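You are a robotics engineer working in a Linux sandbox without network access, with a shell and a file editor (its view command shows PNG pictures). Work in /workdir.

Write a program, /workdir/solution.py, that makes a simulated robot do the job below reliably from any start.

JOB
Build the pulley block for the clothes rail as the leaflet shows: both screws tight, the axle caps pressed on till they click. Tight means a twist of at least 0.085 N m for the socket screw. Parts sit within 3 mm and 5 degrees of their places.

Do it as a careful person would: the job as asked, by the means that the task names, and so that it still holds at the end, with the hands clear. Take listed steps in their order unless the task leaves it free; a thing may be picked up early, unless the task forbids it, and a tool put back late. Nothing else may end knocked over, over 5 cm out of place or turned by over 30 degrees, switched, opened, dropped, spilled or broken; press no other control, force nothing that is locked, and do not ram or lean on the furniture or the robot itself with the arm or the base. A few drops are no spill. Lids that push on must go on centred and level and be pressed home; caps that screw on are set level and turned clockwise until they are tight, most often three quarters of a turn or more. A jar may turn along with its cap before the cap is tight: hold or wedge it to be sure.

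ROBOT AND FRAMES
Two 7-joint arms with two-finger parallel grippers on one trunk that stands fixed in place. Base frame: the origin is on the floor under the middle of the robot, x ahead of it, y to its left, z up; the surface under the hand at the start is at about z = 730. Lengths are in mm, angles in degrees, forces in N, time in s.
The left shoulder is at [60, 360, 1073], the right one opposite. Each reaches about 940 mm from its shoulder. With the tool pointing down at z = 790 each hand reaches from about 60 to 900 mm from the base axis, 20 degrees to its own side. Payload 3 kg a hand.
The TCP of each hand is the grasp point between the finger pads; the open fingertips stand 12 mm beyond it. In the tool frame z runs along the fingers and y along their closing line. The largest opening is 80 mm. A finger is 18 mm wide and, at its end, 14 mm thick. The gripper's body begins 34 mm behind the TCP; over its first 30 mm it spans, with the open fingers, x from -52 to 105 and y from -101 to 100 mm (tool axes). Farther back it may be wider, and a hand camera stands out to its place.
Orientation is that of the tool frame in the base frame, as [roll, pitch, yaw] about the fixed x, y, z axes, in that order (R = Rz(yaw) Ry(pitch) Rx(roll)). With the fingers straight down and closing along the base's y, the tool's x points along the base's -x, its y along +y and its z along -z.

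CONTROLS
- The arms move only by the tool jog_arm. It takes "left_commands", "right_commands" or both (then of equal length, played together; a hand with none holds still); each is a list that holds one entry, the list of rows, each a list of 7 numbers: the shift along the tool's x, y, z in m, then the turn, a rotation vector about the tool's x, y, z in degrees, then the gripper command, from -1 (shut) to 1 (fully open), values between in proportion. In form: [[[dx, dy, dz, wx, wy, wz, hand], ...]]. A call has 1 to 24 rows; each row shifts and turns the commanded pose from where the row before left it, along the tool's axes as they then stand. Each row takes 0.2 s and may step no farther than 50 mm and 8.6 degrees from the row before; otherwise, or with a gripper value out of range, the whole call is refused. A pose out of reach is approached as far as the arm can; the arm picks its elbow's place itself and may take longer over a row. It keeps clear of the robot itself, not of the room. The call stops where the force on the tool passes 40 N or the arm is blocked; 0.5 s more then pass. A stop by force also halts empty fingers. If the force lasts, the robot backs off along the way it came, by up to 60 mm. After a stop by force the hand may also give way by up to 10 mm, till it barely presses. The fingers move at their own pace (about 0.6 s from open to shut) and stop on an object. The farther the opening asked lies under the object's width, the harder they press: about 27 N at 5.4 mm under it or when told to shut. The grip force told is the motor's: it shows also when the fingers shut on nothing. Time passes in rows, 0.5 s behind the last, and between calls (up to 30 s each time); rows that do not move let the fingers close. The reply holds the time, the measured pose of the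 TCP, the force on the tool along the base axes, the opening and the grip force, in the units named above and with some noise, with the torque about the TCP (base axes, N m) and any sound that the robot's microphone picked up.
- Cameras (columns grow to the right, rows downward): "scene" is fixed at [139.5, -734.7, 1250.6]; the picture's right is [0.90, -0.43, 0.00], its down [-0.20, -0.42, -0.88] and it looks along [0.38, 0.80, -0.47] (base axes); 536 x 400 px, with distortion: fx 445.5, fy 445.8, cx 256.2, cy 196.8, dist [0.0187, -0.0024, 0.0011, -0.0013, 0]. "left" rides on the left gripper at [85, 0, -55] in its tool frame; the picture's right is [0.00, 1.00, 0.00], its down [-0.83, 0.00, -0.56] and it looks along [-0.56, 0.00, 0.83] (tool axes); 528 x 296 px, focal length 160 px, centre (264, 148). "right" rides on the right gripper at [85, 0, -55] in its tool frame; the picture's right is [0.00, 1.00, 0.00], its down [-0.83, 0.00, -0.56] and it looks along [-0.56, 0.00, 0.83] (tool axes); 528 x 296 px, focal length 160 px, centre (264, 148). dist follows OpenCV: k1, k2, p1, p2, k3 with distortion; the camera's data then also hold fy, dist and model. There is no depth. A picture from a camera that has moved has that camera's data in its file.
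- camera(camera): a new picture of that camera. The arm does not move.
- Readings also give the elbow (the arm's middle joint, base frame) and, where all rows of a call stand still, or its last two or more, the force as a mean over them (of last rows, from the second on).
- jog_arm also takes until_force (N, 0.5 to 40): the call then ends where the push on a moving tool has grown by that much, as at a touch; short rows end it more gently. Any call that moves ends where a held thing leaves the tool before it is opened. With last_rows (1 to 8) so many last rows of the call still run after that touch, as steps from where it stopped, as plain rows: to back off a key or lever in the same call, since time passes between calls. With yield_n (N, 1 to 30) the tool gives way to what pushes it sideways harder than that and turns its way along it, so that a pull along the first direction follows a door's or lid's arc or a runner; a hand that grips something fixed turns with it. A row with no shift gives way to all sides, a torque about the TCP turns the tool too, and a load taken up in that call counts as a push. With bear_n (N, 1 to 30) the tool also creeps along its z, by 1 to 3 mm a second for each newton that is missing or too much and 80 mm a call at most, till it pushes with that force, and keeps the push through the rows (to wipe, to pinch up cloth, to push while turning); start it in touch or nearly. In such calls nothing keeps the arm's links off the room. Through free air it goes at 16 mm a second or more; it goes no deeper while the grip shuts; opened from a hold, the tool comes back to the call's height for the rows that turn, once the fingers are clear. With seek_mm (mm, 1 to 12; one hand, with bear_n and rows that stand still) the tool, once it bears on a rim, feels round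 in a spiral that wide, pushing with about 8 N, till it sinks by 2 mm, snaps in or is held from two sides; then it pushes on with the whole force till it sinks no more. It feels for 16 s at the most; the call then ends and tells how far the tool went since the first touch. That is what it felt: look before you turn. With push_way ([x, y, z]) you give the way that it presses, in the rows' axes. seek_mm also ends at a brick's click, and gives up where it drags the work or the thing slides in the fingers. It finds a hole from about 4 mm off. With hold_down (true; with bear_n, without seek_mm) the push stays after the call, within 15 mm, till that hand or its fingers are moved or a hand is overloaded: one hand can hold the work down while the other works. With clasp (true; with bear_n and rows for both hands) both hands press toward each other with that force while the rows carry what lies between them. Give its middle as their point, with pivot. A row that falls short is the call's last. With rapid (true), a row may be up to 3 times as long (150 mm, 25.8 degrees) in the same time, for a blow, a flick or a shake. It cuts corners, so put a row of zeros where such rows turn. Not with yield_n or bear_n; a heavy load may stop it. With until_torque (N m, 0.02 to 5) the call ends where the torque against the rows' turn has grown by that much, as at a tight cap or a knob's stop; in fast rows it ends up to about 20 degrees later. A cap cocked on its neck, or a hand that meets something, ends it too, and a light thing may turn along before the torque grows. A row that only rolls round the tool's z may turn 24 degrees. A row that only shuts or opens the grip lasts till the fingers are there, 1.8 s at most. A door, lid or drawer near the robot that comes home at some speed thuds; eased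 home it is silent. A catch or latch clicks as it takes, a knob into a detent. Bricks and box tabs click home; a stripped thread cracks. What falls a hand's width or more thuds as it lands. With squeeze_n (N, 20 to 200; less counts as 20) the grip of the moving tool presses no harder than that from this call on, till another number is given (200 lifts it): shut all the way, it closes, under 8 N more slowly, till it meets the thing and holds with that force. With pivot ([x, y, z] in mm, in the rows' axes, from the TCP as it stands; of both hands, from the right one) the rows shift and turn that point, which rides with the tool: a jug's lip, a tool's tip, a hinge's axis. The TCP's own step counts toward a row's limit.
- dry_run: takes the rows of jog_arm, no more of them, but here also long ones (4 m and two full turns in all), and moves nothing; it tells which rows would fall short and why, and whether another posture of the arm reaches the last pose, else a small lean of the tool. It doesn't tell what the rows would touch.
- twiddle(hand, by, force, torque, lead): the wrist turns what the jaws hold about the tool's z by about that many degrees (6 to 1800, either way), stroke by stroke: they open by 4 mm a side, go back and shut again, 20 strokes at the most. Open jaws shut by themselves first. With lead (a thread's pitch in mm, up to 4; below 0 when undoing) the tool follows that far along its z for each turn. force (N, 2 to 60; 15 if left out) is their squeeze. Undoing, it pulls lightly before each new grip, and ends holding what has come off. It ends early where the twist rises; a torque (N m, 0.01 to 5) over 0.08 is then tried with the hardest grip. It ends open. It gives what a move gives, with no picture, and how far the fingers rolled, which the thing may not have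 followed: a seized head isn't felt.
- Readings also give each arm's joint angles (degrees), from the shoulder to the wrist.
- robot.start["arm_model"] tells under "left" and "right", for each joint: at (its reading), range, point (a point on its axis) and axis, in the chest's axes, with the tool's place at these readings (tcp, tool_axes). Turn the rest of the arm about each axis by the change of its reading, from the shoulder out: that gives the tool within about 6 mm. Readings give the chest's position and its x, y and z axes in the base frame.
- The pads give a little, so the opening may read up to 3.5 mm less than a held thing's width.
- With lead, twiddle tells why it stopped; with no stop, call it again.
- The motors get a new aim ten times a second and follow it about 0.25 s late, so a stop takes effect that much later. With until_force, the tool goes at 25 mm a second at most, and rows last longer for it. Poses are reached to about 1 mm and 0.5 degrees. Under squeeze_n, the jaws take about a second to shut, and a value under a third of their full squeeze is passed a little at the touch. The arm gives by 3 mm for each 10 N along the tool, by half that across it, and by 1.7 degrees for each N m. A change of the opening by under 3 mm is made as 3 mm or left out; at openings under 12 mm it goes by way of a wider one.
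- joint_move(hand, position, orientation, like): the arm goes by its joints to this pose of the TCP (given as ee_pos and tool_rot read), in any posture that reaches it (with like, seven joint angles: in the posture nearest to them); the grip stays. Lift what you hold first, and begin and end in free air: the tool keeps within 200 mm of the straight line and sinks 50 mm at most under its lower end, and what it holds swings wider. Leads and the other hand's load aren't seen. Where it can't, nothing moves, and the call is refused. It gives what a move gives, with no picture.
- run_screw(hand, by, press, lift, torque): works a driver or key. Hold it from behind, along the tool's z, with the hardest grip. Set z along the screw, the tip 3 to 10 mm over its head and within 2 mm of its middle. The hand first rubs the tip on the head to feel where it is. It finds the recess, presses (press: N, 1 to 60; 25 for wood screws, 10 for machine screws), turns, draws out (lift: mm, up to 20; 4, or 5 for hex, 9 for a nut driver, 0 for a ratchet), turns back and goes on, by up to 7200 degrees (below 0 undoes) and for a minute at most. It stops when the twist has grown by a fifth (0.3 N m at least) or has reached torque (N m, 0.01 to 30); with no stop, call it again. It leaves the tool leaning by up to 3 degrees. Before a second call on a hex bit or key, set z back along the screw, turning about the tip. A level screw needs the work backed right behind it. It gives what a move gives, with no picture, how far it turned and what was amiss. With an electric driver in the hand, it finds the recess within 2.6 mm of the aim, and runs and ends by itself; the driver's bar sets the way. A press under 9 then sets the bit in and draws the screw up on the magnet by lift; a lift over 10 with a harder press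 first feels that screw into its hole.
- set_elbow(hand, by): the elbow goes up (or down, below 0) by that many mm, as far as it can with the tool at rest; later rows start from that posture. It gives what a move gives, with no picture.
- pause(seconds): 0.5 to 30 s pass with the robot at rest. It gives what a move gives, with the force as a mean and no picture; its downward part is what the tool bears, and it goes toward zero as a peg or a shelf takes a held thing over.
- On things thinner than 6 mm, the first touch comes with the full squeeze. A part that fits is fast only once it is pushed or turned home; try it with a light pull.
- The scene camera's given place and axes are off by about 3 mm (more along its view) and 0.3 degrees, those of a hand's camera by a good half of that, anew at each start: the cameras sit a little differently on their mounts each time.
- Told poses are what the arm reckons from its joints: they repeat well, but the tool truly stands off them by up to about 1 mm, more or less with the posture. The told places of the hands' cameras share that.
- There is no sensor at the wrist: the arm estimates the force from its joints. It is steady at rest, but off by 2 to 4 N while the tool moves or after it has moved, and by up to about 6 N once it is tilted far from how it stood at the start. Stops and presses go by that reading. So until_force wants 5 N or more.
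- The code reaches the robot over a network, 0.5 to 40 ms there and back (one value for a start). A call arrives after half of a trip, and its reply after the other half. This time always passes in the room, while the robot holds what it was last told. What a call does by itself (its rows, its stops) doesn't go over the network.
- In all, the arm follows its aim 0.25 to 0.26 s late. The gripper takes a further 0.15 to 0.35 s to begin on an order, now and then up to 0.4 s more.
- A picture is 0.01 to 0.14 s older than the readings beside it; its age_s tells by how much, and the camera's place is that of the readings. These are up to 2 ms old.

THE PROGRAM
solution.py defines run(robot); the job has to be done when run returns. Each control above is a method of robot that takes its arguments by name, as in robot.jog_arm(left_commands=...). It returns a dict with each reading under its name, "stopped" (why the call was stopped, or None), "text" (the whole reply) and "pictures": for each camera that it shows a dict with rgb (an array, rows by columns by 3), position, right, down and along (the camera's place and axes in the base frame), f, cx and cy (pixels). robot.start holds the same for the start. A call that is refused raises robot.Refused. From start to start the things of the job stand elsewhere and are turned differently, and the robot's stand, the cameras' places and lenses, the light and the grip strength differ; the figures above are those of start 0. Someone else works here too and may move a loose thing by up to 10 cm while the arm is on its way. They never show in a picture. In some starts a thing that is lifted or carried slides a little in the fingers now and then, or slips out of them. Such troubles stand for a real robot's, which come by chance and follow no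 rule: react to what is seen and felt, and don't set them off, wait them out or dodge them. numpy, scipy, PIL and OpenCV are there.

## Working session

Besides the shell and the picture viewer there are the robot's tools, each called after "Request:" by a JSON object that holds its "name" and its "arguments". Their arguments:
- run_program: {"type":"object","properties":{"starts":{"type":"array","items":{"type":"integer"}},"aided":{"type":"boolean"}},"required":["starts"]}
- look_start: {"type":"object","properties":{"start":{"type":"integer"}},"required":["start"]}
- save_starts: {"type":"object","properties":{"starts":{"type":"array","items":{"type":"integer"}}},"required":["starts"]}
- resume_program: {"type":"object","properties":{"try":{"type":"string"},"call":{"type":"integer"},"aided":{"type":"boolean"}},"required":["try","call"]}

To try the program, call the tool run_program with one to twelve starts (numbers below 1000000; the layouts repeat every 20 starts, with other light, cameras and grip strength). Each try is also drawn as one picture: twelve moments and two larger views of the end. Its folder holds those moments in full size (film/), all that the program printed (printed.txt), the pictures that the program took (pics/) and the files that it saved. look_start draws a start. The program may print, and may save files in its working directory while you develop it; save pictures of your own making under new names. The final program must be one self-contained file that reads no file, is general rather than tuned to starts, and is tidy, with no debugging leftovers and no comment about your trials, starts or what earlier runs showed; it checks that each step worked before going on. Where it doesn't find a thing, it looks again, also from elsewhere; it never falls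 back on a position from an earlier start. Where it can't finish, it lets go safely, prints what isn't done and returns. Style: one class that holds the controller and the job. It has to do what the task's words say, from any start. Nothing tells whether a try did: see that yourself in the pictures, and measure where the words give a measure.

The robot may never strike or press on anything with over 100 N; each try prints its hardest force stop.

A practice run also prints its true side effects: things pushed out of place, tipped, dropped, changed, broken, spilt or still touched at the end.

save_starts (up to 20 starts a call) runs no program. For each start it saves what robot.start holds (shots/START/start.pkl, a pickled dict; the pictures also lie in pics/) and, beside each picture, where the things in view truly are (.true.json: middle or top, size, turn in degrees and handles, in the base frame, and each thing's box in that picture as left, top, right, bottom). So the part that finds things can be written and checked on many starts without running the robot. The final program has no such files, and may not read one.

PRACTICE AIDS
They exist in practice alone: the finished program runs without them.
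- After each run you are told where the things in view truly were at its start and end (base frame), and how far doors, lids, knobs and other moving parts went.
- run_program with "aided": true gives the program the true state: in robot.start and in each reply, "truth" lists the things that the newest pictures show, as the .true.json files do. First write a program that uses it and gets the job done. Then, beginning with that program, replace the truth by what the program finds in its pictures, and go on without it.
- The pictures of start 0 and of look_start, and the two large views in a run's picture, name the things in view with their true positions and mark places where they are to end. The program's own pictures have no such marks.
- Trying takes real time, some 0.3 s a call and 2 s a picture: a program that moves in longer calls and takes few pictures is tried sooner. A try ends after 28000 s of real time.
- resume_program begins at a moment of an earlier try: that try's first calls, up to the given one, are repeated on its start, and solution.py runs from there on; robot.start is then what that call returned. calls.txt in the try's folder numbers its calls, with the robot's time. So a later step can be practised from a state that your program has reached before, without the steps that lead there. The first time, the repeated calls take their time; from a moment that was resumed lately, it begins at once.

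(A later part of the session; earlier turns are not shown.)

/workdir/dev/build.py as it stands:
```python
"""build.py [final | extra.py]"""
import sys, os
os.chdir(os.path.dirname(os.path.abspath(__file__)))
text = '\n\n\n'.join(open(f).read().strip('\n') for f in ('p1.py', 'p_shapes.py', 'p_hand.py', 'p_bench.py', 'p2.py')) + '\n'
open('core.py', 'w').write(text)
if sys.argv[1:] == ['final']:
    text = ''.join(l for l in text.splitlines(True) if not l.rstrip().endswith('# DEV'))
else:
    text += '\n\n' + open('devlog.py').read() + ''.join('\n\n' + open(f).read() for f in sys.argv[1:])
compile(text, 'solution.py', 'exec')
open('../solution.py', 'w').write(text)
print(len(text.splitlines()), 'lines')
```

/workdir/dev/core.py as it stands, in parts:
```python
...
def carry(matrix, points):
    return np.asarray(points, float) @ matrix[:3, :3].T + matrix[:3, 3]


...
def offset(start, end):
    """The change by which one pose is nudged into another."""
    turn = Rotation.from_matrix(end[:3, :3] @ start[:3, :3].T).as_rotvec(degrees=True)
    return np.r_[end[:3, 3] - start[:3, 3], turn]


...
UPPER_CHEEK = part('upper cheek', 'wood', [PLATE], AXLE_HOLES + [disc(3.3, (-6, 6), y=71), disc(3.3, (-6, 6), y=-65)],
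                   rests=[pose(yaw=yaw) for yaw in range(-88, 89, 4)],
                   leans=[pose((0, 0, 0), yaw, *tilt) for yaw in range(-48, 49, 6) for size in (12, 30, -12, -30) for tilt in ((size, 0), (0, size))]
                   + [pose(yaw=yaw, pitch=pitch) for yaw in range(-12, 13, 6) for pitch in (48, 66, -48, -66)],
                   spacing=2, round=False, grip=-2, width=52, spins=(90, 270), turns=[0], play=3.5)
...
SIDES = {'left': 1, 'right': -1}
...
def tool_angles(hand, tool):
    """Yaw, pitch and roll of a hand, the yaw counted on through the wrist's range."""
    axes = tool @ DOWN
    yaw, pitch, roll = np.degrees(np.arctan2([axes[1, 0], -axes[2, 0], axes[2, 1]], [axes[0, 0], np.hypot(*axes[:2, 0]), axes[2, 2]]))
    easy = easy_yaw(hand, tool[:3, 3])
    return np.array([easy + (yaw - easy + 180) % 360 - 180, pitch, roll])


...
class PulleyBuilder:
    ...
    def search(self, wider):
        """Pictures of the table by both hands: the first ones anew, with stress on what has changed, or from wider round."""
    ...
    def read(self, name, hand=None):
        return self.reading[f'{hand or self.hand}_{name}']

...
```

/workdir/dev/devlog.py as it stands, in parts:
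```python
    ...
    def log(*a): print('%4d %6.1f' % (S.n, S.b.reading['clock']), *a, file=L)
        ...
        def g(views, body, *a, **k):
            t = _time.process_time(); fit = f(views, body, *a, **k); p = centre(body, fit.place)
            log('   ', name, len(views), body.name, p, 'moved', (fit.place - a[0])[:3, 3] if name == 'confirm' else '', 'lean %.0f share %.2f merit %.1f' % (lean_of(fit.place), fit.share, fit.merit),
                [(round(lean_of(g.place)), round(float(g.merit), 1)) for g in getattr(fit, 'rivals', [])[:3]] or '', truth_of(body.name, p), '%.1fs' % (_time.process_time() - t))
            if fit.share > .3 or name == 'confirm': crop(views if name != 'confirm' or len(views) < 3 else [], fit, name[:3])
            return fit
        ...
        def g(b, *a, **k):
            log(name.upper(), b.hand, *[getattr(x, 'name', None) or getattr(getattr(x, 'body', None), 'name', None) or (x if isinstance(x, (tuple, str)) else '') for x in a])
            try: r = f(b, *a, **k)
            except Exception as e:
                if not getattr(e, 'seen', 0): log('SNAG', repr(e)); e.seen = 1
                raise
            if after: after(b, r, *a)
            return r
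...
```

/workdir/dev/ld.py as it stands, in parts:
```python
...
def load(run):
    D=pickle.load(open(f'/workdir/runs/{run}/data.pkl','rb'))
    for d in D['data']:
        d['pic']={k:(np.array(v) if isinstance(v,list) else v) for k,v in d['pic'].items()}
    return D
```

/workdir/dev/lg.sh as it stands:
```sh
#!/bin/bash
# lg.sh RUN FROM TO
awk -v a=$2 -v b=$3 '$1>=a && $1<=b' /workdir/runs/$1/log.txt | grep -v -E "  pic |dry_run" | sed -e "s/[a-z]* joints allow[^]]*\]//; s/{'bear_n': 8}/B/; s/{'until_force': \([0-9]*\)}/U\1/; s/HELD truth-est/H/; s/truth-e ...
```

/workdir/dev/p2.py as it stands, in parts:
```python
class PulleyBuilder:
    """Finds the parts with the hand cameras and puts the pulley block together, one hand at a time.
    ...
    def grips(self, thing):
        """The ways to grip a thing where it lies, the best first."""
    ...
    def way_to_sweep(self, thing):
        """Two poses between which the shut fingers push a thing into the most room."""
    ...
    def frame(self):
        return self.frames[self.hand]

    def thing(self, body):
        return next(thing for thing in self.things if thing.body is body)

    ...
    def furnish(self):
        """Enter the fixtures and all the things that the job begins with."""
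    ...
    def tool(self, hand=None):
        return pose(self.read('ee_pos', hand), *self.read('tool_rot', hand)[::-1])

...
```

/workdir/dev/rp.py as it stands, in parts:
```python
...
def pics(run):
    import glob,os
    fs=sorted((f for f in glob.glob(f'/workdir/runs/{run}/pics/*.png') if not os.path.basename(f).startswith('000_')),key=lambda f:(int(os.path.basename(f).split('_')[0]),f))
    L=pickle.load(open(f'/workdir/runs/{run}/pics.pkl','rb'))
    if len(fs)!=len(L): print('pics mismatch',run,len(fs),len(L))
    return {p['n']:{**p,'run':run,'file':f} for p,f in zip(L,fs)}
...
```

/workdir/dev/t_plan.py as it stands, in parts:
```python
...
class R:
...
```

```bash
cd /workdir; dev/lg.sh 028_start197 405 475 150
```

```text
 405 754.7 r 8 U6 [541.1 -295.4 842.4] [90.1 70.2 0.2] F [0.1, 0.7, -1.7] w 25.2 H [-0.1 -0.3 0.6] tilt 0 yaw -113 
 406 755.9 r 2 [541.1 -295.4 842.4] [90.1 70.2 0.2] F [0.3, 0.7, -1.1] w 35.4 
 406 755.9 FIND right hex screwdriver
 407 757.1 r 3 [540.9 -295.4 907.5] [90.3 70.1 0.3] F [1.1, 0.8, -1.7] w 35.4 
 408 760.0 r 12 [554.6 -271.3 934.9] [66.5 -0. -0. ] F [-0.4, 1.0, -1.5] w 35.4 
 410 763.0 r 12 [575.2 -308.5 934.2] [-8.3 -0.2 0.2] F [0.6, 0.1, -1.3] w 35.4 
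 411 763.0 confirm 2 hex screwdriver [541. -305.3 815.1] moved [0.2 -0.3 0.1] share 0.55 merit 5.5 T [-1. 0.3 -0.1] tilt 0 yaw -113
 411 763.0 TAKE right hex screwdriver 
 413 765.4 r 6 [541.2 -305.7 905.4] [22.6 -0. 0. ] F [-0.3, 0.2, -0.5] w 40.5 
 414 765.4 confirm 1 hex screwdriver [540.4 -305.2 815.2] moved [-0.6 0.2 0.2] share 0.54 merit 4.1 T [-0.4 0.2 -0.2] tilt 0 yaw -113
 415 768.4 r 12 U7 [541.2 -305.3 858.9] [22.6 -0. 0. ] F [0.9, 1.4, -0.4] w 40.5 
 416 769.6 r 2 [541.3 -305.3 858.9] [22.6 -0. 0. ] F [0.7, 1.6, -0.5] w 27.5 
 416 769.6 ways 760 ('cost 3', ([22.5, -0. , 0. ]), ([22.5, -0. , 0. ]), 'lean 0')
 417 770.8 r 2 [541.4 -305.8 913.3] [22.6 -0. 0. ] F [-0.3, 0.5, -1.1] w 27.5 H [-1. -0. -0.4] tilt 1 yaw -113 
 418 776.2 r 24 [489.3 19.2 917.2] [157.2 -0.1 -0.1] F [-0.3, -0.4, -2.9] w 27.5 H [0.4 -0.1 -0.3] tilt 0 yaw 22 
 419 777.1 r 2 [489.4 19.3 918. ] [157.3 0. -0.1] F [-0.1, -1.0, -2.7] w 27.5 H [0.2 -0.2 -0.1] tilt 0 yaw 22 
 420 781.9 r 20 U6 [489.5 19.6 896.7] [157.3 0. -0.1] F [-0.1, 0.5, -1.2] w 27.5 H [0.1 -0.5 0.2] tilt 0 yaw 22 STOP
 420 781.9 SIGHT right 
 421 782.8 r 1 [489. 19.2 918.9] [157.3 0. -0.1] F [-0.4, -0.2, -1.0] w 27.5 H [0.6 -0.1 -0. ] tilt 0 yaw 22 
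 422 784.1 r 4 [475.3 20.3 922.6] [157.8 0.2 0.3] F [0.3, 0.6, -1.3] w 27.5 H [0.3 -0.9 0.3] tilt 1 yaw 23 
 423 784.1 tip hex screwdriver [2. 0.6] 0.57 slack 0.6 lean 1.3 T [-0.4 -0.6 0.3] tilt 1 yaw 23
 423 784.1 host [0.8 -0.3 -0.2]
 424 785.1 r 1 [476.4 19.4 911.2] [157.4 -0.9 -0.1] F [0.0, 0.7, -0.2] w 27.5 H [-0.8 -0.3 -0.3] tilt 1 yaw 22 
 425 788.5 r 14 U6 [476. 19.9 902.7] [157.5 -0.9 -0.1] F [-0.6, -0.7, 0.1] w 27.5 H [-0.4 0.2 0.2] tilt 1 yaw 22 STOP
 426 790.0 r 5 B [477. 20.4 901.5] [145.1 -1. -0. ] F [0.8, -2.3, 6.8] w 27.5 H [-0.3 -0.2 0.4] tilt 1 yaw 10 
 427 791.5 r 5 B [476.6 20.6 901.4] [133.2 -0.8 0. ] F [1.0, -0.9, 7.2] w 27.5 H [0. -0.2 0.5] tilt 1 yaw -2 
 428 793.1 r 5 B [476.7 20.1 898.8] [121.2 -1. -0.1] F [-0.7, -1.6, 7.9] w 27.5 H [-1. 0.2 0.1] tilt 1 yaw -14 
 429 794.6 r 5 B [475.7 20.4 898.8] [109.5 -0.9 -0.2] F [-0.8, 0.3, 6.0] w 27.5 H [0. -0. 0.1] tilt 0 yaw -25 
 430 796.2 r 5 B [475.6 20.8 898.7] [97.8 -1. -0.1] F [-2.0, -0.3, 8.8] w 27.5 H [0.3 -0.4 0.2] tilt 0 yaw -36 
 431 797.1 r 2 [475.8 20.6 898.7] [102.9 -1.2 -0.1] F [-1.6, 0.2, 9.3] w 27.5 H [0.1 -0.4 0.2] tilt 0 yaw -31 
 431 797.1 TIGHTEN right (0, -65, 772.5)
 432 797.9 r 1 [475.8 19.3 914.1] [102.4 -1.1 -0.1] F [-1.0, 0.9, -1.6] w 27.5 H [0.1 -0. 0.8] tilt 0 yaw -31 
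 433 798.6 r 1 [475.8 20.9 918.8] [102.9 -1.1 -0.1] F [-1.0, 0.3, -1.9] w 27.5 H [0.1 -0.6 0.1] tilt 0 yaw -31 
 434 801.2 r 10 [490.1 -115.4 918.4] [145.6 -1.2 -0.1] F [-0.6, 0.9, -1.3] w 27.5 H [0.7 -0.5 0.5] tilt 0 yaw 12 
 435 806.1 r 20 U6 [490.1 -115.3 896.6] [145.6 -1.2 -0.1] F [-0.2, -0.8, -0.2] w 27.5 H [-0.3 -0.6 0.3] tilt 0 yaw 12 STOP
 435 806.1 SIGHT right 
 436 806.9 r 1 [489.8 -115.7 917.7] [145.6 -1.2 -0.1] F [0.4, 0.9, -2.1] w 27.5 H [-0. -0.2 0.2] tilt 0 yaw 12 
 437 808.2 r 4 [475.5 -115.5 922.9] [145.6 -1.2 -0.1] F [-0.4, -0.2, -0.1] w 27.5 H [0.3 -0.4 0. ] tilt 0 yaw 12 
 438 808.2 tip hex screwdriver [1.6 -0.2] 0.64 slack 1.4 lean 0.2 T [0.3 -0.4 0. ] tilt 0 yaw 12
 438 808.2 host [-0.1 -0.3 -0.2]
 439 809.2 r 1 [474.9 -116.2 911.4] [145.1 -0.9 0.3] F [-0.8, -0.2, -0.6] w 27.5 H [-0.1 -0.3 0.5] tilt 0 yaw 11 
 440 812.6 r 14 U6 [475.3 -115.7 902.5] [145.1 -0.9 0.3] F [0.2, -0.5, -0.6] w 27.5 H [0.5 -0.8 0.4] tilt 1 yaw 11 STOP
 441 814.2 r 5 B [475.9 -115. 902.3] [133.2 -1. 0.1] F [-0.5, 0.8, 7.3] w 27.5 H [-0.1 -0.7 0.6] tilt 0 yaw 0 
 442 815.8 r 5 B [475.9 -115.4 902.3] [121.3 -1.1 -0.4] F [-1.1, 0.5, 7.9] w 27.5 H [-0.3 -0.5 0.6] tilt 0 yaw -12 
 443 817.3 r 5 B [474.8 -116.2 902.4] [108.9 -1.1 -0.6] F [1.5, 1.2, 6.1] w 27.5 H [-0.3 -0.7 0.5] tilt 0 yaw -25 
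 444 818.8 r 5 B [474.1 -116.8 901.3] [97.2 -1.2 -0.2] F [-0.6, -1.0, 9.7] w 27.5 H [-0.3 0. 0.6] tilt 1 yaw -36 
 445 820.4 r 5 B [473.5 -116.3 901.5] [85.3 -1.1 -0.4] F [0.4, -1.6, 7.4] w 27.5 H [0.2 -0.4 0.4] tilt 1 yaw -48 
 446 821.9 r 5 B [474. -116.2 901.3] [73. -1.2 -0.1] F [0.4, -1.0, 5.7] w 27.5 H [-0. -0.6 0.6] tilt 1 yaw -61 
 447 823.5 r 5 B [473.8 -116.2 898.7] [61.1 -1.1 -0.2] F [-0.1, 1.3, 7.0] w 27.5 H [0.2 -0.5 0.2] tilt 1 yaw -73 
 448 825.0 r 5 B [473.7 -116.2 898.7] [49.6 -1.2 -0.2] F [1.2, 1.3, 7.2] w 27.5 H [0.3 -0.5 0.2] tilt 1 yaw -84 
 449 826.6 r 5 B [474.1 -116.2 898.5] [37.5 -1.1 0.1] F [1.1, 0.6, 8.3] w 27.5 H [0.2 0.3 0.4] tilt 0 yaw -94 
 450 828.1 r 5 B [473.9 -116.5 897.7] [25.3 -1.2 0.1] F [1.2, 0.3, 6.3] w 26.5 H [0.3 0.5 1.2] tilt 0 yaw -94 
 451 829.7 r 5 B [473.4 -116.5 897.3] [13.7 -1.3 -0. ] F [1.1, -0.6, 6.4] w 25.5 H [0.7 0.5 1.6] tilt 0 yaw -98 
 451 829.7 SNAG RuntimeError('the driver missed the socket')
 451 829.7 TIGHTEN right (0, -65, 772.5)
 452 830.5 r 1 [472.5 -117.3 914.3] [13.2 -1.1 -0.1] F [-0.7, -0.1, -4.5] w 25.5 H [0.8 0.4 1.6] tilt 0 yaw -99 
 453 831.3 r 1 [474.2 -115.7 918.9] [13.8 -1. -0. ] F [-2.1, 0.0, -3.1] w 25.5 H [1.2 0.8 2. ] tilt 0 yaw -98 
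 454 836.8 r 24 [490. -115.4 918.7] [145.3 -1.2 0.2] F [-0.1, -1.1, -2.0] w 25.5 H [-1.1 0.7 2.2] tilt 0 yaw 33 
 455 837.6 r 1 [490. -115.5 918.5] [145.3 -1.2 0.2] F [-0.3, -1.3, -2.0] w 25.5 H [-1.1 0.8 1.4] tilt 0 yaw 33 
 456 841.6 r 20 U6 [489.8 -115.8 902.7] [145.3 -1.1 -0.3] F [-0.6, 0.2, 0.0] w 25.5 H [-1.2 0.8 1.2] tilt 0 yaw 33 STOP
 456 841.6 SIGHT right 
 457 842.4 r 1 [489.3 -115.9 923.6] [145.3 -1.2 -0.2] F [0.5, -0.5, -0.5] w 25.5 H [-0.6 0.9 7.3] tilt 0 yaw 33 
 458 843.7 r 4 [475.8 -115.6 928.5] [145.3 -1.2 0.2] F [0.1, 1.5, -1.2] w 25.5 H [-0.9 0.9 7.4] tilt 0 yaw 33 
 459 843.7 tip hex screwdriver [-3.4 -0.6] 0.62 slack 0.6 lean 2.0 T [0.2 0.2 7.4] tilt 0 yaw 33
 459 843.7 host [-0.7 -0.8 -1.1]
 460 844.7 r 1 [474.5 -116.3 917.3] [144.3 0.9 -0.2] F [-0.6, -0.6, -0.7] w 25.5 H [-0.2 -0.3 7.6] tilt 2 yaw 32 
 461 847.9 r 14 U6 [475.2 -116.1 909.3] [144.3 0.9 -0.2] F [0.0, 0.9, 1.2] w 25.5 H [0.1 0.5 7.6] tilt 2 yaw 32 STOP
 462 849.4 r 5 B [475.2 -116.1 908.9] [132.3 1. -0.6] F [0.2, 0.8, 7.1] w 25.5 H [-0.2 0.4 8. ] tilt 2 yaw 20 
 463 851.0 r 5 B [472.6 -116.6 909.2] [120.2 0.7 -0.6] F [0.4, 1.7, 6.5] w 25.5 H [-0.3 -0.1 7.7] tilt 2 yaw 8 
 464 852.5 r 5 B [474.8 -118.3 907.8] [108.1 0.7 -0.1] F [-0.2, 1.9, 6.0] w 25.5 H [-0. 0.9 7.1] tilt 1 yaw -4 
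 465 854.0 r 5 B [475. -118.5 907.7] [96.1 0.4 0. ] F [-0.8, 0.2, 7.0] w 25.5 H [-0. 0.9 7.2] tilt 1 yaw -16 
 466 855.6 r 5 B [474.6 -118.4 905.6] [84.2 0.3 -0.4] F [0.9, -1.0, 7.6] w 25.5 H [0.1 0.7 7.3] tilt 1 yaw -28 
 467 857.1 r 5 B [475.5 -118.2 904.6] [72.3 0.6 -0.5] F [1.5, -0.3, 6.9] w 25.5 H [0.3 0.8 7.3] tilt 1 yaw -40 
 468 858.7 r 5 B [475.5 -118.5 904.4] [60.7 0.3 0.1] F [-1.3, 0.6, 8.5] w 25.5 H [0.7 0.7 7.5] tilt 1 yaw -51 
 469 860.2 r 5 B [475.6 -118.8 904.4] [48.7 0.4 0.1] F [-0.3, -0.8, 5.3] w 25.5 H [0.7 -0. 7.5] tilt 1 yaw -63 
 470 861.2 r 2 [474.9 -118.5 904.3] [54.1 0.4 -0.2] F [0.6, 0.6, 6.1] w 25.5 H [0.2 0.9 7.6] tilt 1 yaw -58 
 470 861.2 FIT right hex screwdriver (65, -254, 844)
 470 861.2 INSERT right 
 470 861.2 SIGHT right 
 471 862.0 r 1 [474.5 -118.6 920.7] [53.8 0.8 -0.1] F [-0.9, -0.8, -1.9] w 25.5 H [-0.1 0.2 8.2] tilt 1 yaw -58 
 472 864.7 r 11 [541.1 -304.9 929. ] [22.3 0.8 -0.1] F [-0.8, 0.6, -0.9] w 25.5 H [0.5 0.2 7.9] tilt 1 yaw -90 
 473 864.7 tip hex screwdriver [-3.4 -0.6] 0.50 slack inf lean 0.1 T [0.5 0.2 7.9] tilt 1 yaw -90
 473 864.7 host [0. 0. 0.]
 474 865.6 r 1 [541. -305.2 918.2] [22.3 0.9 -0.1] F [-0.1, 0.4, -0.6] w 25.5 H [0.7 0.5 7.7] tilt 1 yaw -90 
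 475 866.4 r 1 [541.1 -305.1 918.3] [22.3 0.8 -0.1] F [-0.2, 0.5, -0.4] w 25.5 H [0.5 0.4 7.6] tilt 1 yaw -90 
```

```bash
cd /workdir; awk '$1>=424 && $1<=452' runs/028_start197/log.txt | grep -o -E "^ *[0-9]+ |Mz [-0-9.]+ w [0-9.]+|yaw [-0-9]+" | tr '\n' ' ' | sed 's/  */ /g'; echo; for r in runs/02[5-8]_start*; do [ -f $r/log.txt ] && awk '/TIGHTEN/{t=1; printf "\n"} /FIT|PRESS/{t=0} t && /bear_n/ {for(i=1;i<=NF;i++){if($i=="Mz")printf "%s/",$(i+1); if($i=="w")printf "%s ",$(i+1)}}' $r/log.txt | awk -v r=$r 'NF{print substr(r,6), $(NF-2), $(NF-1), $NF}'; done | tail -60
```

```text
 424 Mz 0.0 w 27.5 yaw 22 425 Mz 0.13 w 27.5 yaw 22 426 Mz 0.11 w 27.5 yaw 10 427 Mz 0.07 w 27.5 yaw -2 428 Mz 0.11 w 27.5 yaw -14 429 Mz 0.3 w 27.5 yaw -25 430 Mz 0.35 w 27.5 yaw -36 431 Mz 0.02 w 27.5 yaw -31 431 432 Mz 0.07 w 27.5 yaw -31 433 Mz 0.1 w 27.5 yaw -31 434 Mz 0.13 w 27.5 yaw 12 435 Mz 0.09 w 27.5 yaw 12 435 436 Mz 0.0 w 27.5 yaw 12 437 Mz 0.02 w 27.5 yaw 12 438 438 yaw 12 438 439 Mz -0.06 w 27.5 yaw 11 440 Mz 0.02 w 27.5 yaw 11 441 Mz 0.03 w 27.5 yaw 0 442 Mz 0.1 w 27.5 yaw -12 443 Mz -0.02 w 27.5 yaw -25 444 Mz 0.03 w 27.5 yaw -36 445 Mz -0.02 w 27.5 yaw -48 446 Mz 0.02 w 27.5 yaw -61 447 Mz 0.07 w 27.5 yaw -73 448 Mz 0.16 w 27.5 yaw -84 449 Mz 0.25 w 27.5 yaw -94 450 Mz 0.2 w 26.5 yaw -94 451 Mz 0.32 w 25.5 yaw -98 451 451 452 Mz 0.12 w 25.5 yaw -99 
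025_start161 0.09/25.5 0.38/25.5 0.47/25.5
025_start163 0.06/25.4 0.24/25.4 0.4/25.4
025_start163 -0.02/25.4 0.05/25.4 0.52/25.4
025_start164 0.17/25.6 0.22/25.6 0.35/25.6
025_start164 -0.16/25.6 -0.19/25.6 -0.01/25.6
025_start164 0.25/25.6 0.3/25.6 0.38/25.8
025_start165 -0.05/25.7 0.35/25.7 0.48/25.7
025_start165 -0.02/25.7 -0.02/25.7 0.04/25.7
025_start165 0.14/25.7 -0.04/25.7 0.1/25.7
025_start165 0.01/25.7 -0.01/25.7 0.06/25.7
025_start165 -0.02/25.7 -0.14/25.7 -0.08/25.4
025_start165 -0.04/25.4 0.42/25.4 0.35/25.4
025_start166 -0.01/25.9 -0.02/25.9 -0.13/25.9
025_start166 0.0/25.6 0.29/25.6 0.32/25.3
025_start166 0.03/25.3 0.3/25.3 0.37/25.3
026_start168 0.24/25.6 0.29/25.6 0.5/25.6
026_start168 0.05/25.6 0.38/25.6 0.45/25.6
026_start169 -0.03/25.6 0.24/25.6 0.46/25.6
026_start169 0.15/25.6 0.37/25.6 0.56/25.6
026_start170 0.19/25.5 0.28/25.5 0.33/25.5
026_start170 0.21/25.5 0.34/25.5 0.36/25.5
026_start171 0.17/25.4 0.37/25.4 0.47/25.4
026_start171 0.05/25.4 0.45/25.4 0.52/25.4
026_start172 0.02/25.5 0.38/25.5 0.44/25.5
026_start172 0.01/25.5 0.42/25.5 0.46/25.5
026_start173 0.03/25.4 0.31/25.4 0.52/25.4
026_start173 0.07/25.4 0.18/25.4 0.42/25.4
026_start174 -0.08/25.5 0.25/25.5 0.42/25.5
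026_start174 -0.05/25.5 0.37/25.5 0.26/25.5
026_start175 0.17/25.6 0.26/25.6 0.38/25.6
026_start175 0.05/25.6 0.29/25.6 0.37/25.6
026_start176 0.04/25.5 0.39/25.5 0.38/25.5
026_start176 0.13/25.5 0.39/25.5 0.3/25.5
026_start177 0.16/25.5 0.3/25.5 0.3/25.5
026_start177 0.21/25.5 0.35/25.5 0.47/25.5
026_start178 0.23/25.3 0.32/25.3 0.42/25.3
026_start178 0.3/25.3 0.23/25.3 0.36/25.3
026_start179 0.12/25.4 0.34/25.4 0.4/25.4
026_start179 -0.07/25.4 0.04/25.4 0.06/25.4
026_start179 0.08/25.4 0.31/25.4 0.44/25.4
028_start192 0.11/25.5 0.33/25.5 0.37/25.5
028_start192 0.14/26.5 0.35/26.5 0.39/26.5
028_start194 -0.01/25.4 -0.12/25.4 -0.06/25.4
028_start194 0.11/25.4 0.19/25.4 0.43/25.4
028_start194 0.22/25.4 0.3/25.4 0.34/25.7
028_start195 0.2/25.5 0.19/25.5 0.57/25.5
028_start195 0.12/25.5 0.17/25.5 0.43/25.5
028_start196 -0.08/26.2 0.44/26.2 0.57/26.2
028_start196 0.44/26.2 0.45/26.2  0.44/26.2 0.45/26.2
028_start197 0.11/27.5 0.3/27.5 0.35/27.5
028_start197 0.25/27.5 0.2/26.5 0.32/25.5
028_start197 0.2/25.5 0.27/25.5 0.44/25.5
028_start200 0.27/25.7 0.49/25.6  0.27/25.7 0.49/25.6
028_start200 0.26/25.6 0.38/25.6  0.26/25.6 0.38/25.6
028_start201 0.22/25.5 0.29/25.5 0.54/25.5
028_start201 0.01/25.5 0.33/25.5 0.49/25.5
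028_start202 0.21/25.5 0.34/25.5 0.53/25.5
028_start202 -0.15/25.5 0.32/25.5 0.49/25.5
028_start203 0.09/25.7 0.11/25.7 0.46/25.7
028_start203 0.12/25.4 0.42/25.4 0.43/25.4
```

```bash
cd /workdir/dev; cat t_push.py t_cheek.py mock.py; grep -n -E "SNAG|DROP|SWEEP|TAKE|ways" ../runs/028_start193/log.txt | awk -F: '$1>380' | cut -c1-150 | head -50
```

```text
import glob,re,collections,sys
S=collections.defaultdict(collections.Counter)
for f in sorted(glob.glob('../runs/02[4568]_*/log.txt')):
    L=open(f).read().split('\n'); i=0
    for i,l in enumerate(L):
        m=re.search(r'  sight (.*?) +tip',l) or re.search(r' sight (.*?) +tip',l)
        if not m or m.group(1) in('axle','socket screw','hex screwdriver'): continue
        seq=''
        for k in L[i+1:i+22]:
            if "'until_force': 6" in k: seq+='6'
            if "'until_force': 9" in k: seq+='9'
            if 'seek_mm' in k: seq+='s'
            if 'CHECK_SEATED' in k: seq+=' ok'; break
            if 'SNAG' in k: seq+=' FAIL'; break
        S[m.group(1)][seq]+=1
for k,v in S.items(): print(k,dict(v))
from rp import *
import glob,json,sys
run='027_start186'
CAM=pose((85,0,-55)); CAM[:3,:3]=Rotation.from_matrix(np.array([[0,1,0],[-.83,0,-.56],[-.56,0,.83]]).T).as_matrix()
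def V(n,mount=np.eye(4),colour=None,w=0):
    f=glob.glob(f'../runs/{run}/pics/{n:03d}_*.png')[0]; shot=json.load(open(f[:-3]+'json')); shot['rgb']=np.array(Image.open(f).convert('RGB'))
    told=pose(shot['position']); told[:3,:3]=Rotation.from_matrix(np.stack([shot['right'],shot['down'],shot['along']],1)).as_matrix()
    v=hand_view(shot,told@np.linalg.inv(CAM),w,mount,colour); v.rgb=shot['rgb']; return v
ns={h:[int(f.split('/')[-1][:3]) for f in sorted(glob.glob(f'../runs/{run}/pics/*_{h}.png'))][1:] for h in SIDES}
cal={}
for h,sl in ('right',slice(1,7)),('left',slice(0,6)):
    vs=[V(n,w=80) for n in ns[h][sl]]; m,fr=fit_mount(vs,pose((525,-1,0)))
    cal[h]=m,fr,colour_of(vs[:3],carry(fr,grid(280,10)*[.5,1,1]+[0,0,BOARD]))
ims=[]
for a,b,w in (270,272,0),(274,277,0),(285,287,50),(293,296,0),(311,313,0),(333,335,0),(338,340,0),(365,367,0),(369,371,0),(407,409,60),(446,449,60):
    h='left' if a in ns['left'] else 'right'; m,fr,col=cal[h]; vs=[V(n,m,col,w) for n in (a,b)]
    t=np.full((1100,1400),TABLE,np.float32); stamp(t,FIXTURES,fr)
    for body,s in STACK+[CHEEKS[0]]: stamp(t,body,fr@pose(s))
    p=vs[0].tool@pose((35,0,90)); point=p[:3,3]
    t0=time.time(); f=recognise(vs,UPPER_CHEEK,point,t,10)
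    print(a,point,'->',f.place[:3,3],offset(np.eye(4),f.place)[3:],'share %.2f merit %.1f'%(f.share,f.merit),'%.1fs'%(time.time()-t0),[('%.2f'%r.share,round(r.merit,1)) for r in f.rivals[:3]])
    ims.append(cv2.resize(overlay(vs[1],[(UPPER_CHEEK,f.place)],2)[:,128:928],None,fx=.5,fy=.5,interpolation=cv2.INTER_AREA))
while len(ims)%4: ims.append(ims[0]*0)
Image.fromarray(np.vstack([np.hstack(ims[i:i+4]) for i in range(0,len(ims),4)])).save('../a.png')
"""Crude kinematic stand-in to exercise the job logic."""
import core,sys
from t_plan import *
class Mock:
    Refused=ValueError
    def __init__(s,L,slip=0,seed=0):
        w=world(L); s.F=w.frame(); s.ground=w.ground; s.obj=[Record(body=t.body,place=t.place.copy()) for t in w.things]
        s.T={h:tool_pose((480,250*SIDES[h],1000)) for h in SIDES}; s.w={h:80 for h in SIDES}; s.held=s.drag=None; s.t=0; s.tw=0; s.rng=np.random.default_rng(seed); s.slip=slip; s.pics=0
        s.start=s.read(None)
    def read(s,stop,text=''):
        r=dict(stopped=stop,text=text,clock=s.t)
        for h in SIDES: r.update({h+'_ee_pos':s.T[h][:3,3],h+'_tool_rot':Rotation.from_matrix(s.T[h][:3,:3]).as_euler('xyz',degrees=True),h+'_width':s.w[h],h+'_moment':[0,0,s.tw]})
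        return r
    def dry_run(s,**k): return dict(text='every row is in reach')
    def ter(s,o):
        t=s.ground.copy()
        for p in s.obj:
            if p is not o: stamp(t,p.body,p.place)
        return t
    def seat(s,o):
        for b,p in STACK+[(UPPER_CHEEK,COVER_SEAT)]+CHEEKS+RACKED+[(SCREW,q) for q in SCREW_SEATS]+[(CAP,q) for q in CAP_SEATS]:
            q=carry(s.F,p)
            if b is o.body and np.linalg.norm((q-o.place[:3,3])[:2])<2 and (lean_of(o.place)<5 or b.two_ended and lean_of(o.place)>175): return q
    def rest(s,o,rand=False):
        q=None if rand else s.seat(o)
        if q is not None: o.place=pose(q,np.degrees(np.arctan2(o.place[1,0],o.place[0,0]))); return
        if rand: a=o.body.rests[s.rng.integers(len(o.body.rests))]; o.place=nudged(a,[*(o.place[:3,3]+s.rng.normal(0,12,3)),0,0,0])
        else:
            z=o.place[:3,2]; l=min({round(lean_of(a)) for a in o.body.rests},key=lambda l:abs(l-lean_of(o.place)))
            o.place=pose(o.place[:3,3],np.degrees(np.arctan2(z[1],z[0]) if l%180 else np.arctan2(-o.place[0,1],o.place[1,1])),l)
        o.place=raised(o.place,-clearance(s.ter(o),o.body.rims,o.place))
    def jog_arm(s,until_force=None,bear_n=None,seek_mm=None,push_way=None,**k):
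        (key,(rows,)),=k.items(); h=key.split('_')[0]; assert 1<=len(rows)<=24; s.t+=.5; text=''
        for r in rows:
            r=np.array(r); s.t+=.2; pure=not r[3:5].any()
            assert np.linalg.norm(r[:3])<=.05 and np.linalg.norm(r[3:6])<=(24.001 if pure else 8.6) and -1<=r[6]<=1,r
            s.T[h]=s.T[h]@nudged(np.eye(4),[*r[:3]*1000,*r[3:6]]); op=(r[6]+1)*40; T=s.T[h]
            if s.held:
                o=s.held; o.place=T@o.hold; q=s.seat(o)
                if op>s.w[h]: s.held=None; s.w[h]=op; s.rest(o)
                elif until_force and q is not None and o.place[2,3]<q[2]: s.T[h]=raised(T,q[2]-o.place[2,3]); return s.read('force')
                elif not until_force and not bear_n and np.linalg.norm(r[:2])>.005 and s.rng.random()<s.slip:
                    s.held=None; s.w[h]=0; s.rest(o,True); print('   DROP',o.body.name,o.place[:3,3],round(lean_of(o.place))); return s.read('left')
                s.tw=s.tw+.02 if bear_n else 0
            else:
                ys=np.arange(-s.w[h]/2,s.w[h]/2,.25); P=np.array([[x,y,z] for x in (-4,0,4) for z in range(-4,12) for y in ys]); new=op
                if op<s.w[h]:
                  for o in s.obj:
                    ins=distance(o.body,carry(np.linalg.inv(o.place)@T,P))<0
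                    if ins.any():
                        new=np.ptp(P[ins,1]); 
                        if not (o.body is SCREW and T[2,3]<798.6 and s.seat(o) is not None and s.seat(o)[2]>770): s.held=o; o.hold=np.linalg.inv(T)@o.place
                if new==0 and until_force==10:
                  for o in s.obj:
                    if s.seat(o) is None and np.linalg.norm((o.place-T)[:2,3])<20:
                      o.place=nudged(o.place,[*(T[:3,:3]@r[:3]*1000)[:2],0,0,0,0]); o.place=raised(o.place,-clearance(s.ter(o),o.body.rims,o.place))
                s.w[h]=new
                if until_force and new==0 and 797<T[2,3]<802 and s.seat(Record(body=SCREW,place=pose(T[:3,3]))) is not None: return s.read('force')
                if until_force and until_force>15: return s.read('force','heard: snap')
        return s.read(None)
def attach(m):
    def near(body,p,span):
        c=[o for o in m.obj if o.body is body and np.linalg.norm((carry(o.place,body.middle)-p)[:2])<span]
        return c[0] if c else None
    def F(body,place,ok): return Record(body=body,place=place.copy(),middle=carry(place,body.middle),share=.7*ok,merit=6*ok,seat=None,level=True)
    def confirm(views,body,place,terrain,span=3):
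        o=near(body,carry(place,body.middle),4); ok=o is not None and abs(lean_of(o.place)-lean_of(place))<6 and abs(o.place[2,3]-place[2,3])<7
        return F(body,nudged(place,[*(o.place-place)[:3,3],0,0,0]) if ok else place,ok)
    def recognise(views,body,p,terrain,span,axis=None):
        o=near(body,p,span*1.3); return F(body,o.place if o else pose(p),o is not None)
    def trace(v,e,p,*a):
        o=min((o for o in m.obj if o.body.colour=='steel' and m.seat(o) is None),key=lambda o:np.linalg.norm(o.place[:3,3]-p),default=m.obj[0]); return Record(middle=o.place[:3,3],axis=o.place[:3,2],votes=3)
    core.trace_rod=trace
    core.confirm,core.recognise=confirm,recognise; core.fit_held=core.fit_tip=lambda v,b,t,h,*a:h; core.hide_body=lambda *a:0; core.favour_news=lambda *a:0; core.settle_on_edges=lambda v,b,p,*a:F(b,p,1)
    class B(PulleyBuilder):
        def picture(s): m.pics+=1; return Record(clear=0,tool=s.tool())
        def find_bench(s): s.frames={h:m.F for h in SIDES}; s.furnish()
        def calibrate(s): s.first_views[s.hand]=s.survey(s.SURVEY)
        def candidates(s,views,thing,count,least):
            body=thing.body
            return [F(body,o.place,1) for o in m.obj if o.body is body and all(t.place is None or np.linalg.norm(t.place[:3,3]-o.place[:3,3])>12 for t in s.things if t.body is body and t is not thing)]
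    return B(m)
if __name__=='__main__':
    Ls=layouts(); slip=float(sys.argv[1])
    for k in map(int,sys.argv[2:]):
        m=Mock(Ls[k%20],slip,k); t=time.time(); print('==',k); attach(m).build(); print('   robot %.0fs pics %d cpu %.0f'%(m.t,m.pics,time.time()-t),flush=True)
383: 228  365.1 TAKE left small sheave  
391: 233  373.2   ways 240 ('cost 1', array([-75.,  -0.,   0.]), array([-75.,  -0.,   0.]), 'lean 0')
415: 247  392.1 TAKE left hanging eye  
424: 253  401.9   ways 9 ('cost 5', array([-19.3,  -0. ,   0. ]), array([-90.,  -0.,   0.]), 'lean 0')
460: 277  440.9 TAKE right spacer  
468: 282  446.4   ways 204 ('cost 0', array([90., -0.,  0.]), array([90., -0.,  0.]), 'lean 0')
494: 297  469.5 TAKE left upper cheek  
502: 302  475.5   ways 11 ('cost 21', array([-90.3,  -0. ,   0. ]), array([-90.,  -0.,   0.]), 'lean 0')
506: 303  476.5 DROP upper cheek 3 7
509: 305  478.9 SNAG RuntimeError('DRILL the upper cheek slipped')
557: 335  562.1 TAKE left upper cheek  
558: 335  562.1   ways 0 []
559: 335  562.1 SWEEP left upper cheek
570: 343  584.5 TAKE left upper cheek  
571: 343  584.5   ways 0 []
572: 343  584.5 SWEEP left upper cheek
583: 351  607.4 TAKE left upper cheek  
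591: 356  623.8   ways 18 ('cost 12', array([-83.6, -19.5, -14.2]), array([-84.3, -20. ,   0. ]), 'lean 0')
594: 357  624.7 DROP upper cheek 5 15
597: 359  627.5 SNAG RuntimeError('DRILL the upper cheek slipped')
627: 369  674.2 SNAG RuntimeError('the right hand did not get through')
649: 379  719.6 TAKE left upper cheek  
650: 379  719.6   ways 0 []
651: 379  719.6 SWEEP left upper cheek
673: 391  781.7 TAKE left upper cheek  
674: 391  781.7   ways 0 []
675: 391  781.7 SWEEP left upper cheek
719: 421  885.5 TAKE left upper cheek  
720: 421  885.5   ways 0 []
721: 421  885.5 SWEEP left upper cheek
764: 450  987.7 TAKE left upper cheek  
765: 450  987.7   ways 0 []
766: 450  987.7 SWEEP left upper cheek
788: 462 1052.0 TAKE left upper cheek  
789: 462 1052.0   ways 0 []
790: 462 1052.0 SWEEP left upper cheek
794: 465 1072.8 SNAG RuntimeError('the upper cheek does not come to stand upright')
841: 495 1165.8 TAKE left upper cheek  
842: 495 1165.8   ways 0 []
843: 495 1165.8 SWEEP left upper cheek
886: 524 1261.7 TAKE left upper cheek  
887: 524 1261.7   ways 0 []
888: 524 1261.7 SWEEP left upper cheek
910: 536 1323.7 TAKE left upper cheek  
911: 536 1323.7   ways 0 []
912: 536 1323.7 SWEEP left upper cheek
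955: 565 1426.5 TAKE left upper cheek  
956: 565 1426.5   ways 0 []
957: 565 1426.5 SWEEP left upper cheek
983: 581 1502.9 SNAG TimeoutError('dev limit')
```

```bash
cd /workdir/dev; cat t_plan.py | head -40; cat rp.py; cat > /tmp/q.py <<'E'
import pickle,numpy as np
np.set_printoptions(suppress=True,precision=1)
from core import *
for r in '193','198','199','202':
    P=pickle.load(open(f'../runs/028_start{r}/pics.pkl','rb')); last=None
    for p in P:
        for n,pl in p['things']:
            if n=='upper cheek' and pl is not None and p['frame'] is not None:
                L=np.linalg.inv(p['frame'])@pl
                if last is None or np.abs(L-last).max()>2:
                    t=[t for t in p['truth'] if t['name']=='upper cheek']
                    print(r,p['n'],L[:3,3],offset(np.eye(4),L)[3:],t and (carry(np.linalg.inv(p['frame']),t[0]['centre']),t[0]['tilt'],t[0]['yaw'])); last=L
E
PYTHONPATH=. python3 /tmp/q.py
```

```text
from rp import *
import re,sys,ast
def layouts():
    out={}
    for l in open('../layouts.txt'):
        if l.startswith('---'): k=int(l.split()[1]); out[k]=[]
        elif l.strip():
            m=re.match(r'\s*([a-z ]+) (\[.*?\]) (\[.*?\]) (\S+) (\S+)',l); out[k].append((m[1],np.array(ast.literal_eval(m[2])),float(m[4]),float(m[5])))
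    return out
class R:
    Refused=ValueError
    start={h+k:v for h in SIDES for k,v in (('_ee_pos',[400,300*SIDES[h],1000]),('_tool_rot',[180,0,180]),('_width',80))}
def world(L):
    b=PulleyBuilder(R()); b.attempt=0; c=[t for t in L if t[0]=='lower cheek'][0][1]; F=pose((c[0],c[1]-2,0)); b.frames={h:F for h in SIDES}; b.furnish()
    for n,c,yaw,tilt in L:
        th=next((t for t in b.things if t.body.name==n and t.place is None),None)
        if th:
            c=c.copy()
            if n=='hanging eye': c[:2]+=16.25*np.array([np.cos(np.radians(yaw)),np.sin(np.radians(yaw))])
            h=-th.body.solids[:,5].min()
            if tilt==0: c[2]=min((730+h,742+h),key=lambda z:abs(z-c[2]))
            th.place=pose(c,yaw+90,tilt if tilt in(90,180) else 0); th.near=c; th.tilt=tilt
    return b
if __name__=='__main__':
  for k,L in layouts().items():
    b=world(L); out=[]; t0=time.time()
    for body,seat in STACK+[(SCREW,s) for s in SCREW_SEATS]+[(CAP,s) for s in CAP_SEATS]+[(DRIVER,RACKED[-1][1])]:
        th=next(t for t in b.things if t.body is body and not t.fitted)
        b.hand=min(SIDES,key=lambda h:reach_to(h,th.near))
        w=b.ways_into(th,seat,0) if lean_of(th.place)<5 else []; tag=''
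        if not w: w=b.ways_aside(th); tag='ASIDE lean %.0f'%lean_of(w[0].target) if w else ''
        if not w: out.append(body.name+' NONE')
        elif w[0].cost>8 or tag: out.append('%s %s %s c%.0f %s>%s'%(body.name,b.hand[0],tag,w[0].cost,tool_angles(b.hand,w[0].tool).round()[:2],tool_angles(b.hand,w[0].target@np.linalg.inv(w[0].hold)).round()[:2]))
        th.place=b.frame()@pose(seat); th.fitted=True
    print(k,'%.0fs'%(time.time()-t0),'; '.join(out),flush=True)
from core import *
import pickle, time
from PIL import Image
np.set_printoptions(suppress=True, precision=1, linewidth=200)
BODY={b.name:b for b in (LOWER_CHEEK,UPPER_CHEEK,AXLE,SCREW,BUSH,LARGE_SHEAVE,SMALL_SHEAVE,SPACER,CAP,EYE,DRIVER)}
def pics(run):
    import glob,os
    fs=sorted((f for f in glob.glob(f'/workdir/runs/{run}/pics/*.png') if not os.path.basename(f).startswith('000_')),key=lambda f:(int(os.path.basename(f).split('_')[0]),f))
    L=pickle.load(open(f'/workdir/runs/{run}/pics.pkl','rb'))
    if len(fs)!=len(L): print('pics mismatch',run,len(fs),len(L))
    return {p['n']:{**p,'run':run,'file':f} for p,f in zip(L,fs)}
def view(p,mount=None,colour=None):
    import glob
    shot={k:np.array(v) if isinstance(v,list) else v for k,v in p['shot'].items()}
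    shot['rgb']=np.array(Image.open(p['file']).convert('RGB'))
    v=hand_view(shot,p['tool'],p['width'],p['mount'] if mount is None else mount,p['colour'] if colour is None else colour); v.rgb=shot['rgb']; v.tool=p['tool']; return v
def terrain(p,without=None):
    t=np.full((1100,1400),TABLE,np.float32); stamp(t,FIXTURES,p['frame'])
    for n,pl in p['things']:
        if pl is not None and not (without is not None and np.linalg.norm(pl[:3,3]-without[1][:3,3])<4 and n==without[0]): stamp(t,BODY[n],pl)
    return t
def overlay(V,items,k=3,gamma=.7):
    im=cv2.resize(V.rgb,None,fx=k,fy=k,interpolation=cv2.INTER_CUBIC); im=(255*(im/255.)**gamma).astype(np.uint8)
    for body,T in items:
        e=drawn_edges(V,body,np.linalg.inv(V.camera)@T)
        for u in (e.spots+.5)*k-.5:
            if 0<=u[0]<im.shape[1] and 0<=u[1]<im.shape[0]: cv2.circle(im,tuple(np.round(u*16).astype(int)),10,(255,0,255),-1,cv2.LINE_AA,4)
    return im[::-1,::-1].copy()
def crop(V,items,c,k,h,w):
    im=overlay(V,items,k); u=pixels(V,carry(np.linalg.inv(V.camera),[c]))[0]; x,y=(528-u[0])*k,(296-u[1])*k
    return cv2.warpAffine(im,np.float32([[1,0,w/2-x],[0,1,h/2-y]]),(w,h))Traceback (most recent call last):
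  File "/tmp/q.py", line 3, in <module>
    from core import *
  File "/workdir/dev/core.py", line 5, in <module>
    import cv2
ModuleNotFoundError: No module named 'cv2'
```

```bash
cd /workdir/dev; PYTHONPATH=.:$PYTHONPATH python3 /tmp/q.py
```

```text
193 12 [ 98.   0. 758.] [0. 0. 0.] (array([ 97.3,  -0.4, 758. ]), 0, -90.0)
193 341 [ 39.7   2.6 763.7] [ 2.  40.4 -5.5] (array([ 47.1,  68.6, 755. ]), 15, -85.0)
193 349 [ 47.8  65.7 754.8] [-0.7 14.6  5. ] (array([ 47.1, 137.6, 754. ]), 14, -88.0)
193 354 [ 47.9 134.8 754.2] [-0.2 13.4  1.6] (array([ 47.1, 137.6, 754. ]), 14, -88.0)
193 385 [-38.4  22.6 764.6] [ -0.  -43.9   0.8] (array([-38.8,  24.6, 764. ]), 44, -89.0)
198 6 [ 98.   0. 758.] [0. 0. 0.] (array([ 96.9,   3.4, 758. ]), 0, -90.0)
198 264 [ 37.2   5.8 764.5] [ 2.4 43.7 -6. ] (array([ 36.9,   8.5, 764. ]), 44, -96.0)
199 13 [ 98.   0. 758.] [0. 0. 0.] (array([ 95.3,   2.1, 758. ]), 0, -90.0)
199 268 [  0.7  -0.7 778.4] [0.  0.  0.3] (array([ -0.1,   3. , 778. ]), 0, -90.0)
202 6 [ 98.  -0. 758.] [0. 0. 0.] (array([ 95.1,   2.1, 758. ]), 0, -90.0)
202 268 [ 45.8   0.1 762.1] [ 1.5 34.1 -5.5] (array([ 48.6,  47.7, 754. ]), 14, -90.0)
202 277 [ 50.1  45.3 754.4] [-0.1 13.5  0.5] (array([ 50.1, 118.5, 754. ]), 14, -90.0)
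202 285 [ 49.4 116.7 754.5] [-0.2 12.8 -0.1] (array([ 55. , 190.5, 748. ]), 0, -92.0)
202 290 [ 54.9 187.6 748.5] [ 0.   0.  -2.4] (array([ 55. , 190.5, 748. ]), 0, -92.0)
202 303 [ 46.7 159.3 758.1] [ 0.   0.  -1.4] (array([ 47.1, 161.5, 754. ]), 5, -91.0)
202 314 [  0.8  -0.8 778.7] [0.1 0.1 0. ] (array([  0.2,   2.5, 778. ]), 0, -90.0)
```

```bash
cd /workdir/dev; cp p1.py p1_v7.py; cp p2.py p2_v7.py; cat > t_sweep.py <<'E'
from t_plan import *
def state(run,n):
    P=pickle.load(open(f'../runs/{run}/pics.pkl','rb')); p=[p for p in P if p['n']>=n][0]
    b=PulleyBuilder(R()); b.hand=p['hand']; b.frames={h:p['frame'] for h in SIDES}; b.furnish()
    for t,(name,pl) in zip(b.things,p['things']):
        t.place=pl; t.seat=None
        if pl is not None: t.near=carry(pl,t.body.middle)
    return b
if __name__=='__main__':
  for run,n in ('028_start193',341),('028_start193',349),('028_start193',385),('028_start198',264),('028_start202',268),('028_start202',277):
    b=state(run,n); t=b.thing(UPPER_CHEEK); inv=np.linalg.inv(b.frame())
    for hand in SIDES:
        b.hand=hand; t0=time.time(); g=b.grips(t); print(run,n,hand,carry(inv,t.near),'grips',len(g),g and (round(g[0].cost),carry(inv,g[0].tool[:3,3]),tool_angles(hand,g[0].tool)),'%.1fs'%(time.time()-t0))
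        for k in range(2):
            t0=time.time()
            try:
                s,e=b.way_to_sweep(t); print('    sweep',carry(inv,s[:3,3]),'->',carry(inv,e[:3,3]),tool_angles(hand,s),'%.1fs'%(time.time()-t0))
            except RuntimeError as x: print('   ',x,'%.1fs'%(time.time()-t0))
E
python3 build.py >/dev/null; python3 t_sweep.py
```

```text
028_start193 341 left [ 39.7   2.6 763.7] grips 0 [] 0.0s
    sweep [  18.8 -102.6  767.5] -> [ 38.2 -30.1 767.5] [-109.2   -0.     0. ] 0.1s
    sweep [  18.8 -102.6  767.5] -> [ 38.2 -30.1 767.5] [-109.2   -0.     0. ] 0.1s
028_start193 341 right [ 39.7   2.6 763.7] grips 0 [] 0.0s
    sweep [  18.8 -102.6  767.5] -> [ 38.2 -30.1 767.5] [72.1 -0.   0. ] 0.1s
    sweep [  18.8 -102.6  767.5] -> [ 38.2 -30.1 767.5] [72.1 -0.   0. ] 0.1s
028_start193 349 left [ 47.8  65.7 754.8] grips 0 [] 0.0s
    sweep [ 47.9 -35.3 762.5] -> [ 47.8  39.7 762.5] [-87.9  -0.    0. ] 0.4s
    sweep [ 47.9 -35.3 762.5] -> [ 47.8  39.7 762.5] [-87.9  -0.    0. ] 0.4s
028_start193 349 right [ 47.8  65.7 754.8] grips 0 [] 0.0s
    sweep [ 47.9 -35.3 762.5] -> [ 47.8  39.7 762.5] [90.6 -0.   0. ] 0.2s
    sweep [ 47.9 -35.3 762.5] -> [ 47.8  39.7 762.5] [90.6 -0.   0. ] 0.4s
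028_start193 385 left [-38.4  22.6 764.6] grips 0 [] 0.0s
    sweep [ 68.6  22.6 767.5] -> [ 38.6  22.6 767.5] [-7.4 -0.   0. ] 5.7s
    sweep [ 65.   -5.1 767.5] -> [ 36.    2.7 767.5] [-52.4  -0.    0. ] 6.2s
028_start193 385 right [-38.4  22.6 764.6] grips 0 [] 0.0s
    sweep [ 68.6  22.6 767.5] -> [ 38.6  22.6 767.5] [168.8  -0.    0. ] 5.4s
    sweep [ 68.6  22.6 767.5] -> [ 38.6  22.6 767.5] [168.8  -0.    0. ] 5.8s
028_start198 264 left [ 37.2   5.8 764.5] grips 0 [] 0.0s
    sweep [-47.8 -69.  767.5] -> [-26.5 -47.8 767.5] [-119.   -0.    0.] 0.8s
    sweep [-47.8 -69.  767.5] -> [-26.5 -47.8 767.5] [-119.   -0.    0.] 0.8s
028_start198 264 right [ 37.2   5.8 764.5] grips 0 [] 0.0s
    sweep [-47.8 -69.  767.5] -> [-26.5 -47.8 767.5] [51.9 -0.   0. ] 0.8s
    sweep [-47.8 -69.  767.5] -> [-26.5 -47.8 767.5] [51.9 -0.   0. ] 0.8s
028_start202 268 left [ 45.8   0.1 762.1] grips 0 [] 0.0s
    sweep [ 19.9 -97.6 773.3] -> [ 32.7 -49.2 773.3] [-101.7   -0.     0. ] 0.1s
    sweep [ 19.9 -97.6 773.3] -> [ 32.7 -49.2 773.3] [-101.7   -0.     0. ] 0.1s
028_start202 268 right [ 45.8   0.1 762.1] grips 0 [] 0.0s
    sweep [ 19.9 -97.6 773.3] -> [ 32.7 -49.2 773.3] [78.7 -0.   0. ] 0.1s
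    sweep [ 19.9 -97.6 773.3] -> [ 32.7 -49.2 773.3] [78.7 -0.   0. ] 0.1s
028_start202 277 left [ 50.1  45.3 754.4] grips 0 [] 0.0s
    sweep [ 50.2 -55.7 762.5] -> [ 50.2  19.3 762.5] [-83.2  -0.    0. ] 0.6s
    sweep [ 50.2 -55.7 762.5] -> [ 50.2  19.3 762.5] [-83.2  -0.    0. ] 0.3s
028_start202 277 right [ 50.1  45.3 754.4] grips 0 [] 0.0s
    sweep [ 50.2 -55.7 762.5] -> [ 50.2  19.3 762.5] [82.3 -0.   0. ] 0.5s
    sweep [ 50.2 -55.7 762.5] -> [ 50.2  19.3 762.5] [82.3 -0.   0. ] 0.9s
```

```bash
cd /workdir/dev; cat > t_cert.py <<'E'
import glob,re,collections,numpy as np
D=collections.defaultdict(list)
for f in sorted(glob.glob('../runs/02[4568]_*/log.txt')):
    L=open(f).read().split('\n')
    for i,l in enumerate(L):
        m=re.search(r'recognise 2 (.*?) \[.*?\]  lean (\d+) share (\S+) merit (\S+) .*truth-est \[(.*?)\] tilt (\d+)',l)
        if not m: continue
        prev=[k for k in L[max(0,i-4):i] if 'confirm' not in k]
        if not prev or ' pic ' not in prev[-1]: continue
        # only close looks: two pics in the last lines
        if sum(' pic ' in k for k in L[max(0,i-8):i])<2 or 'SPOT' in ''.join(L[i-2:i]): continue
        e=np.linalg.norm(np.array(m[5].split(),float)); D[m[1]].append((e,int(m[2]),float(m[3]),float(m[4]),f.split('/')[2][-3:]))
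for k,v in D.items():
    good=[x for x in v if x[0]<5]; bad=[x for x in v if x[0]>=8]
    print(k,len(good),len(bad))
    print('  weak good',sorted((x[2],x[3],x[1]) for x in good)[:12])
    print('  strong bad',sorted(((x[2],x[3],x[1],round(x[0]),x[4]) for x in bad),reverse=True)[:9])
E
python3 t_cert.py
```

```text
(no output)
```

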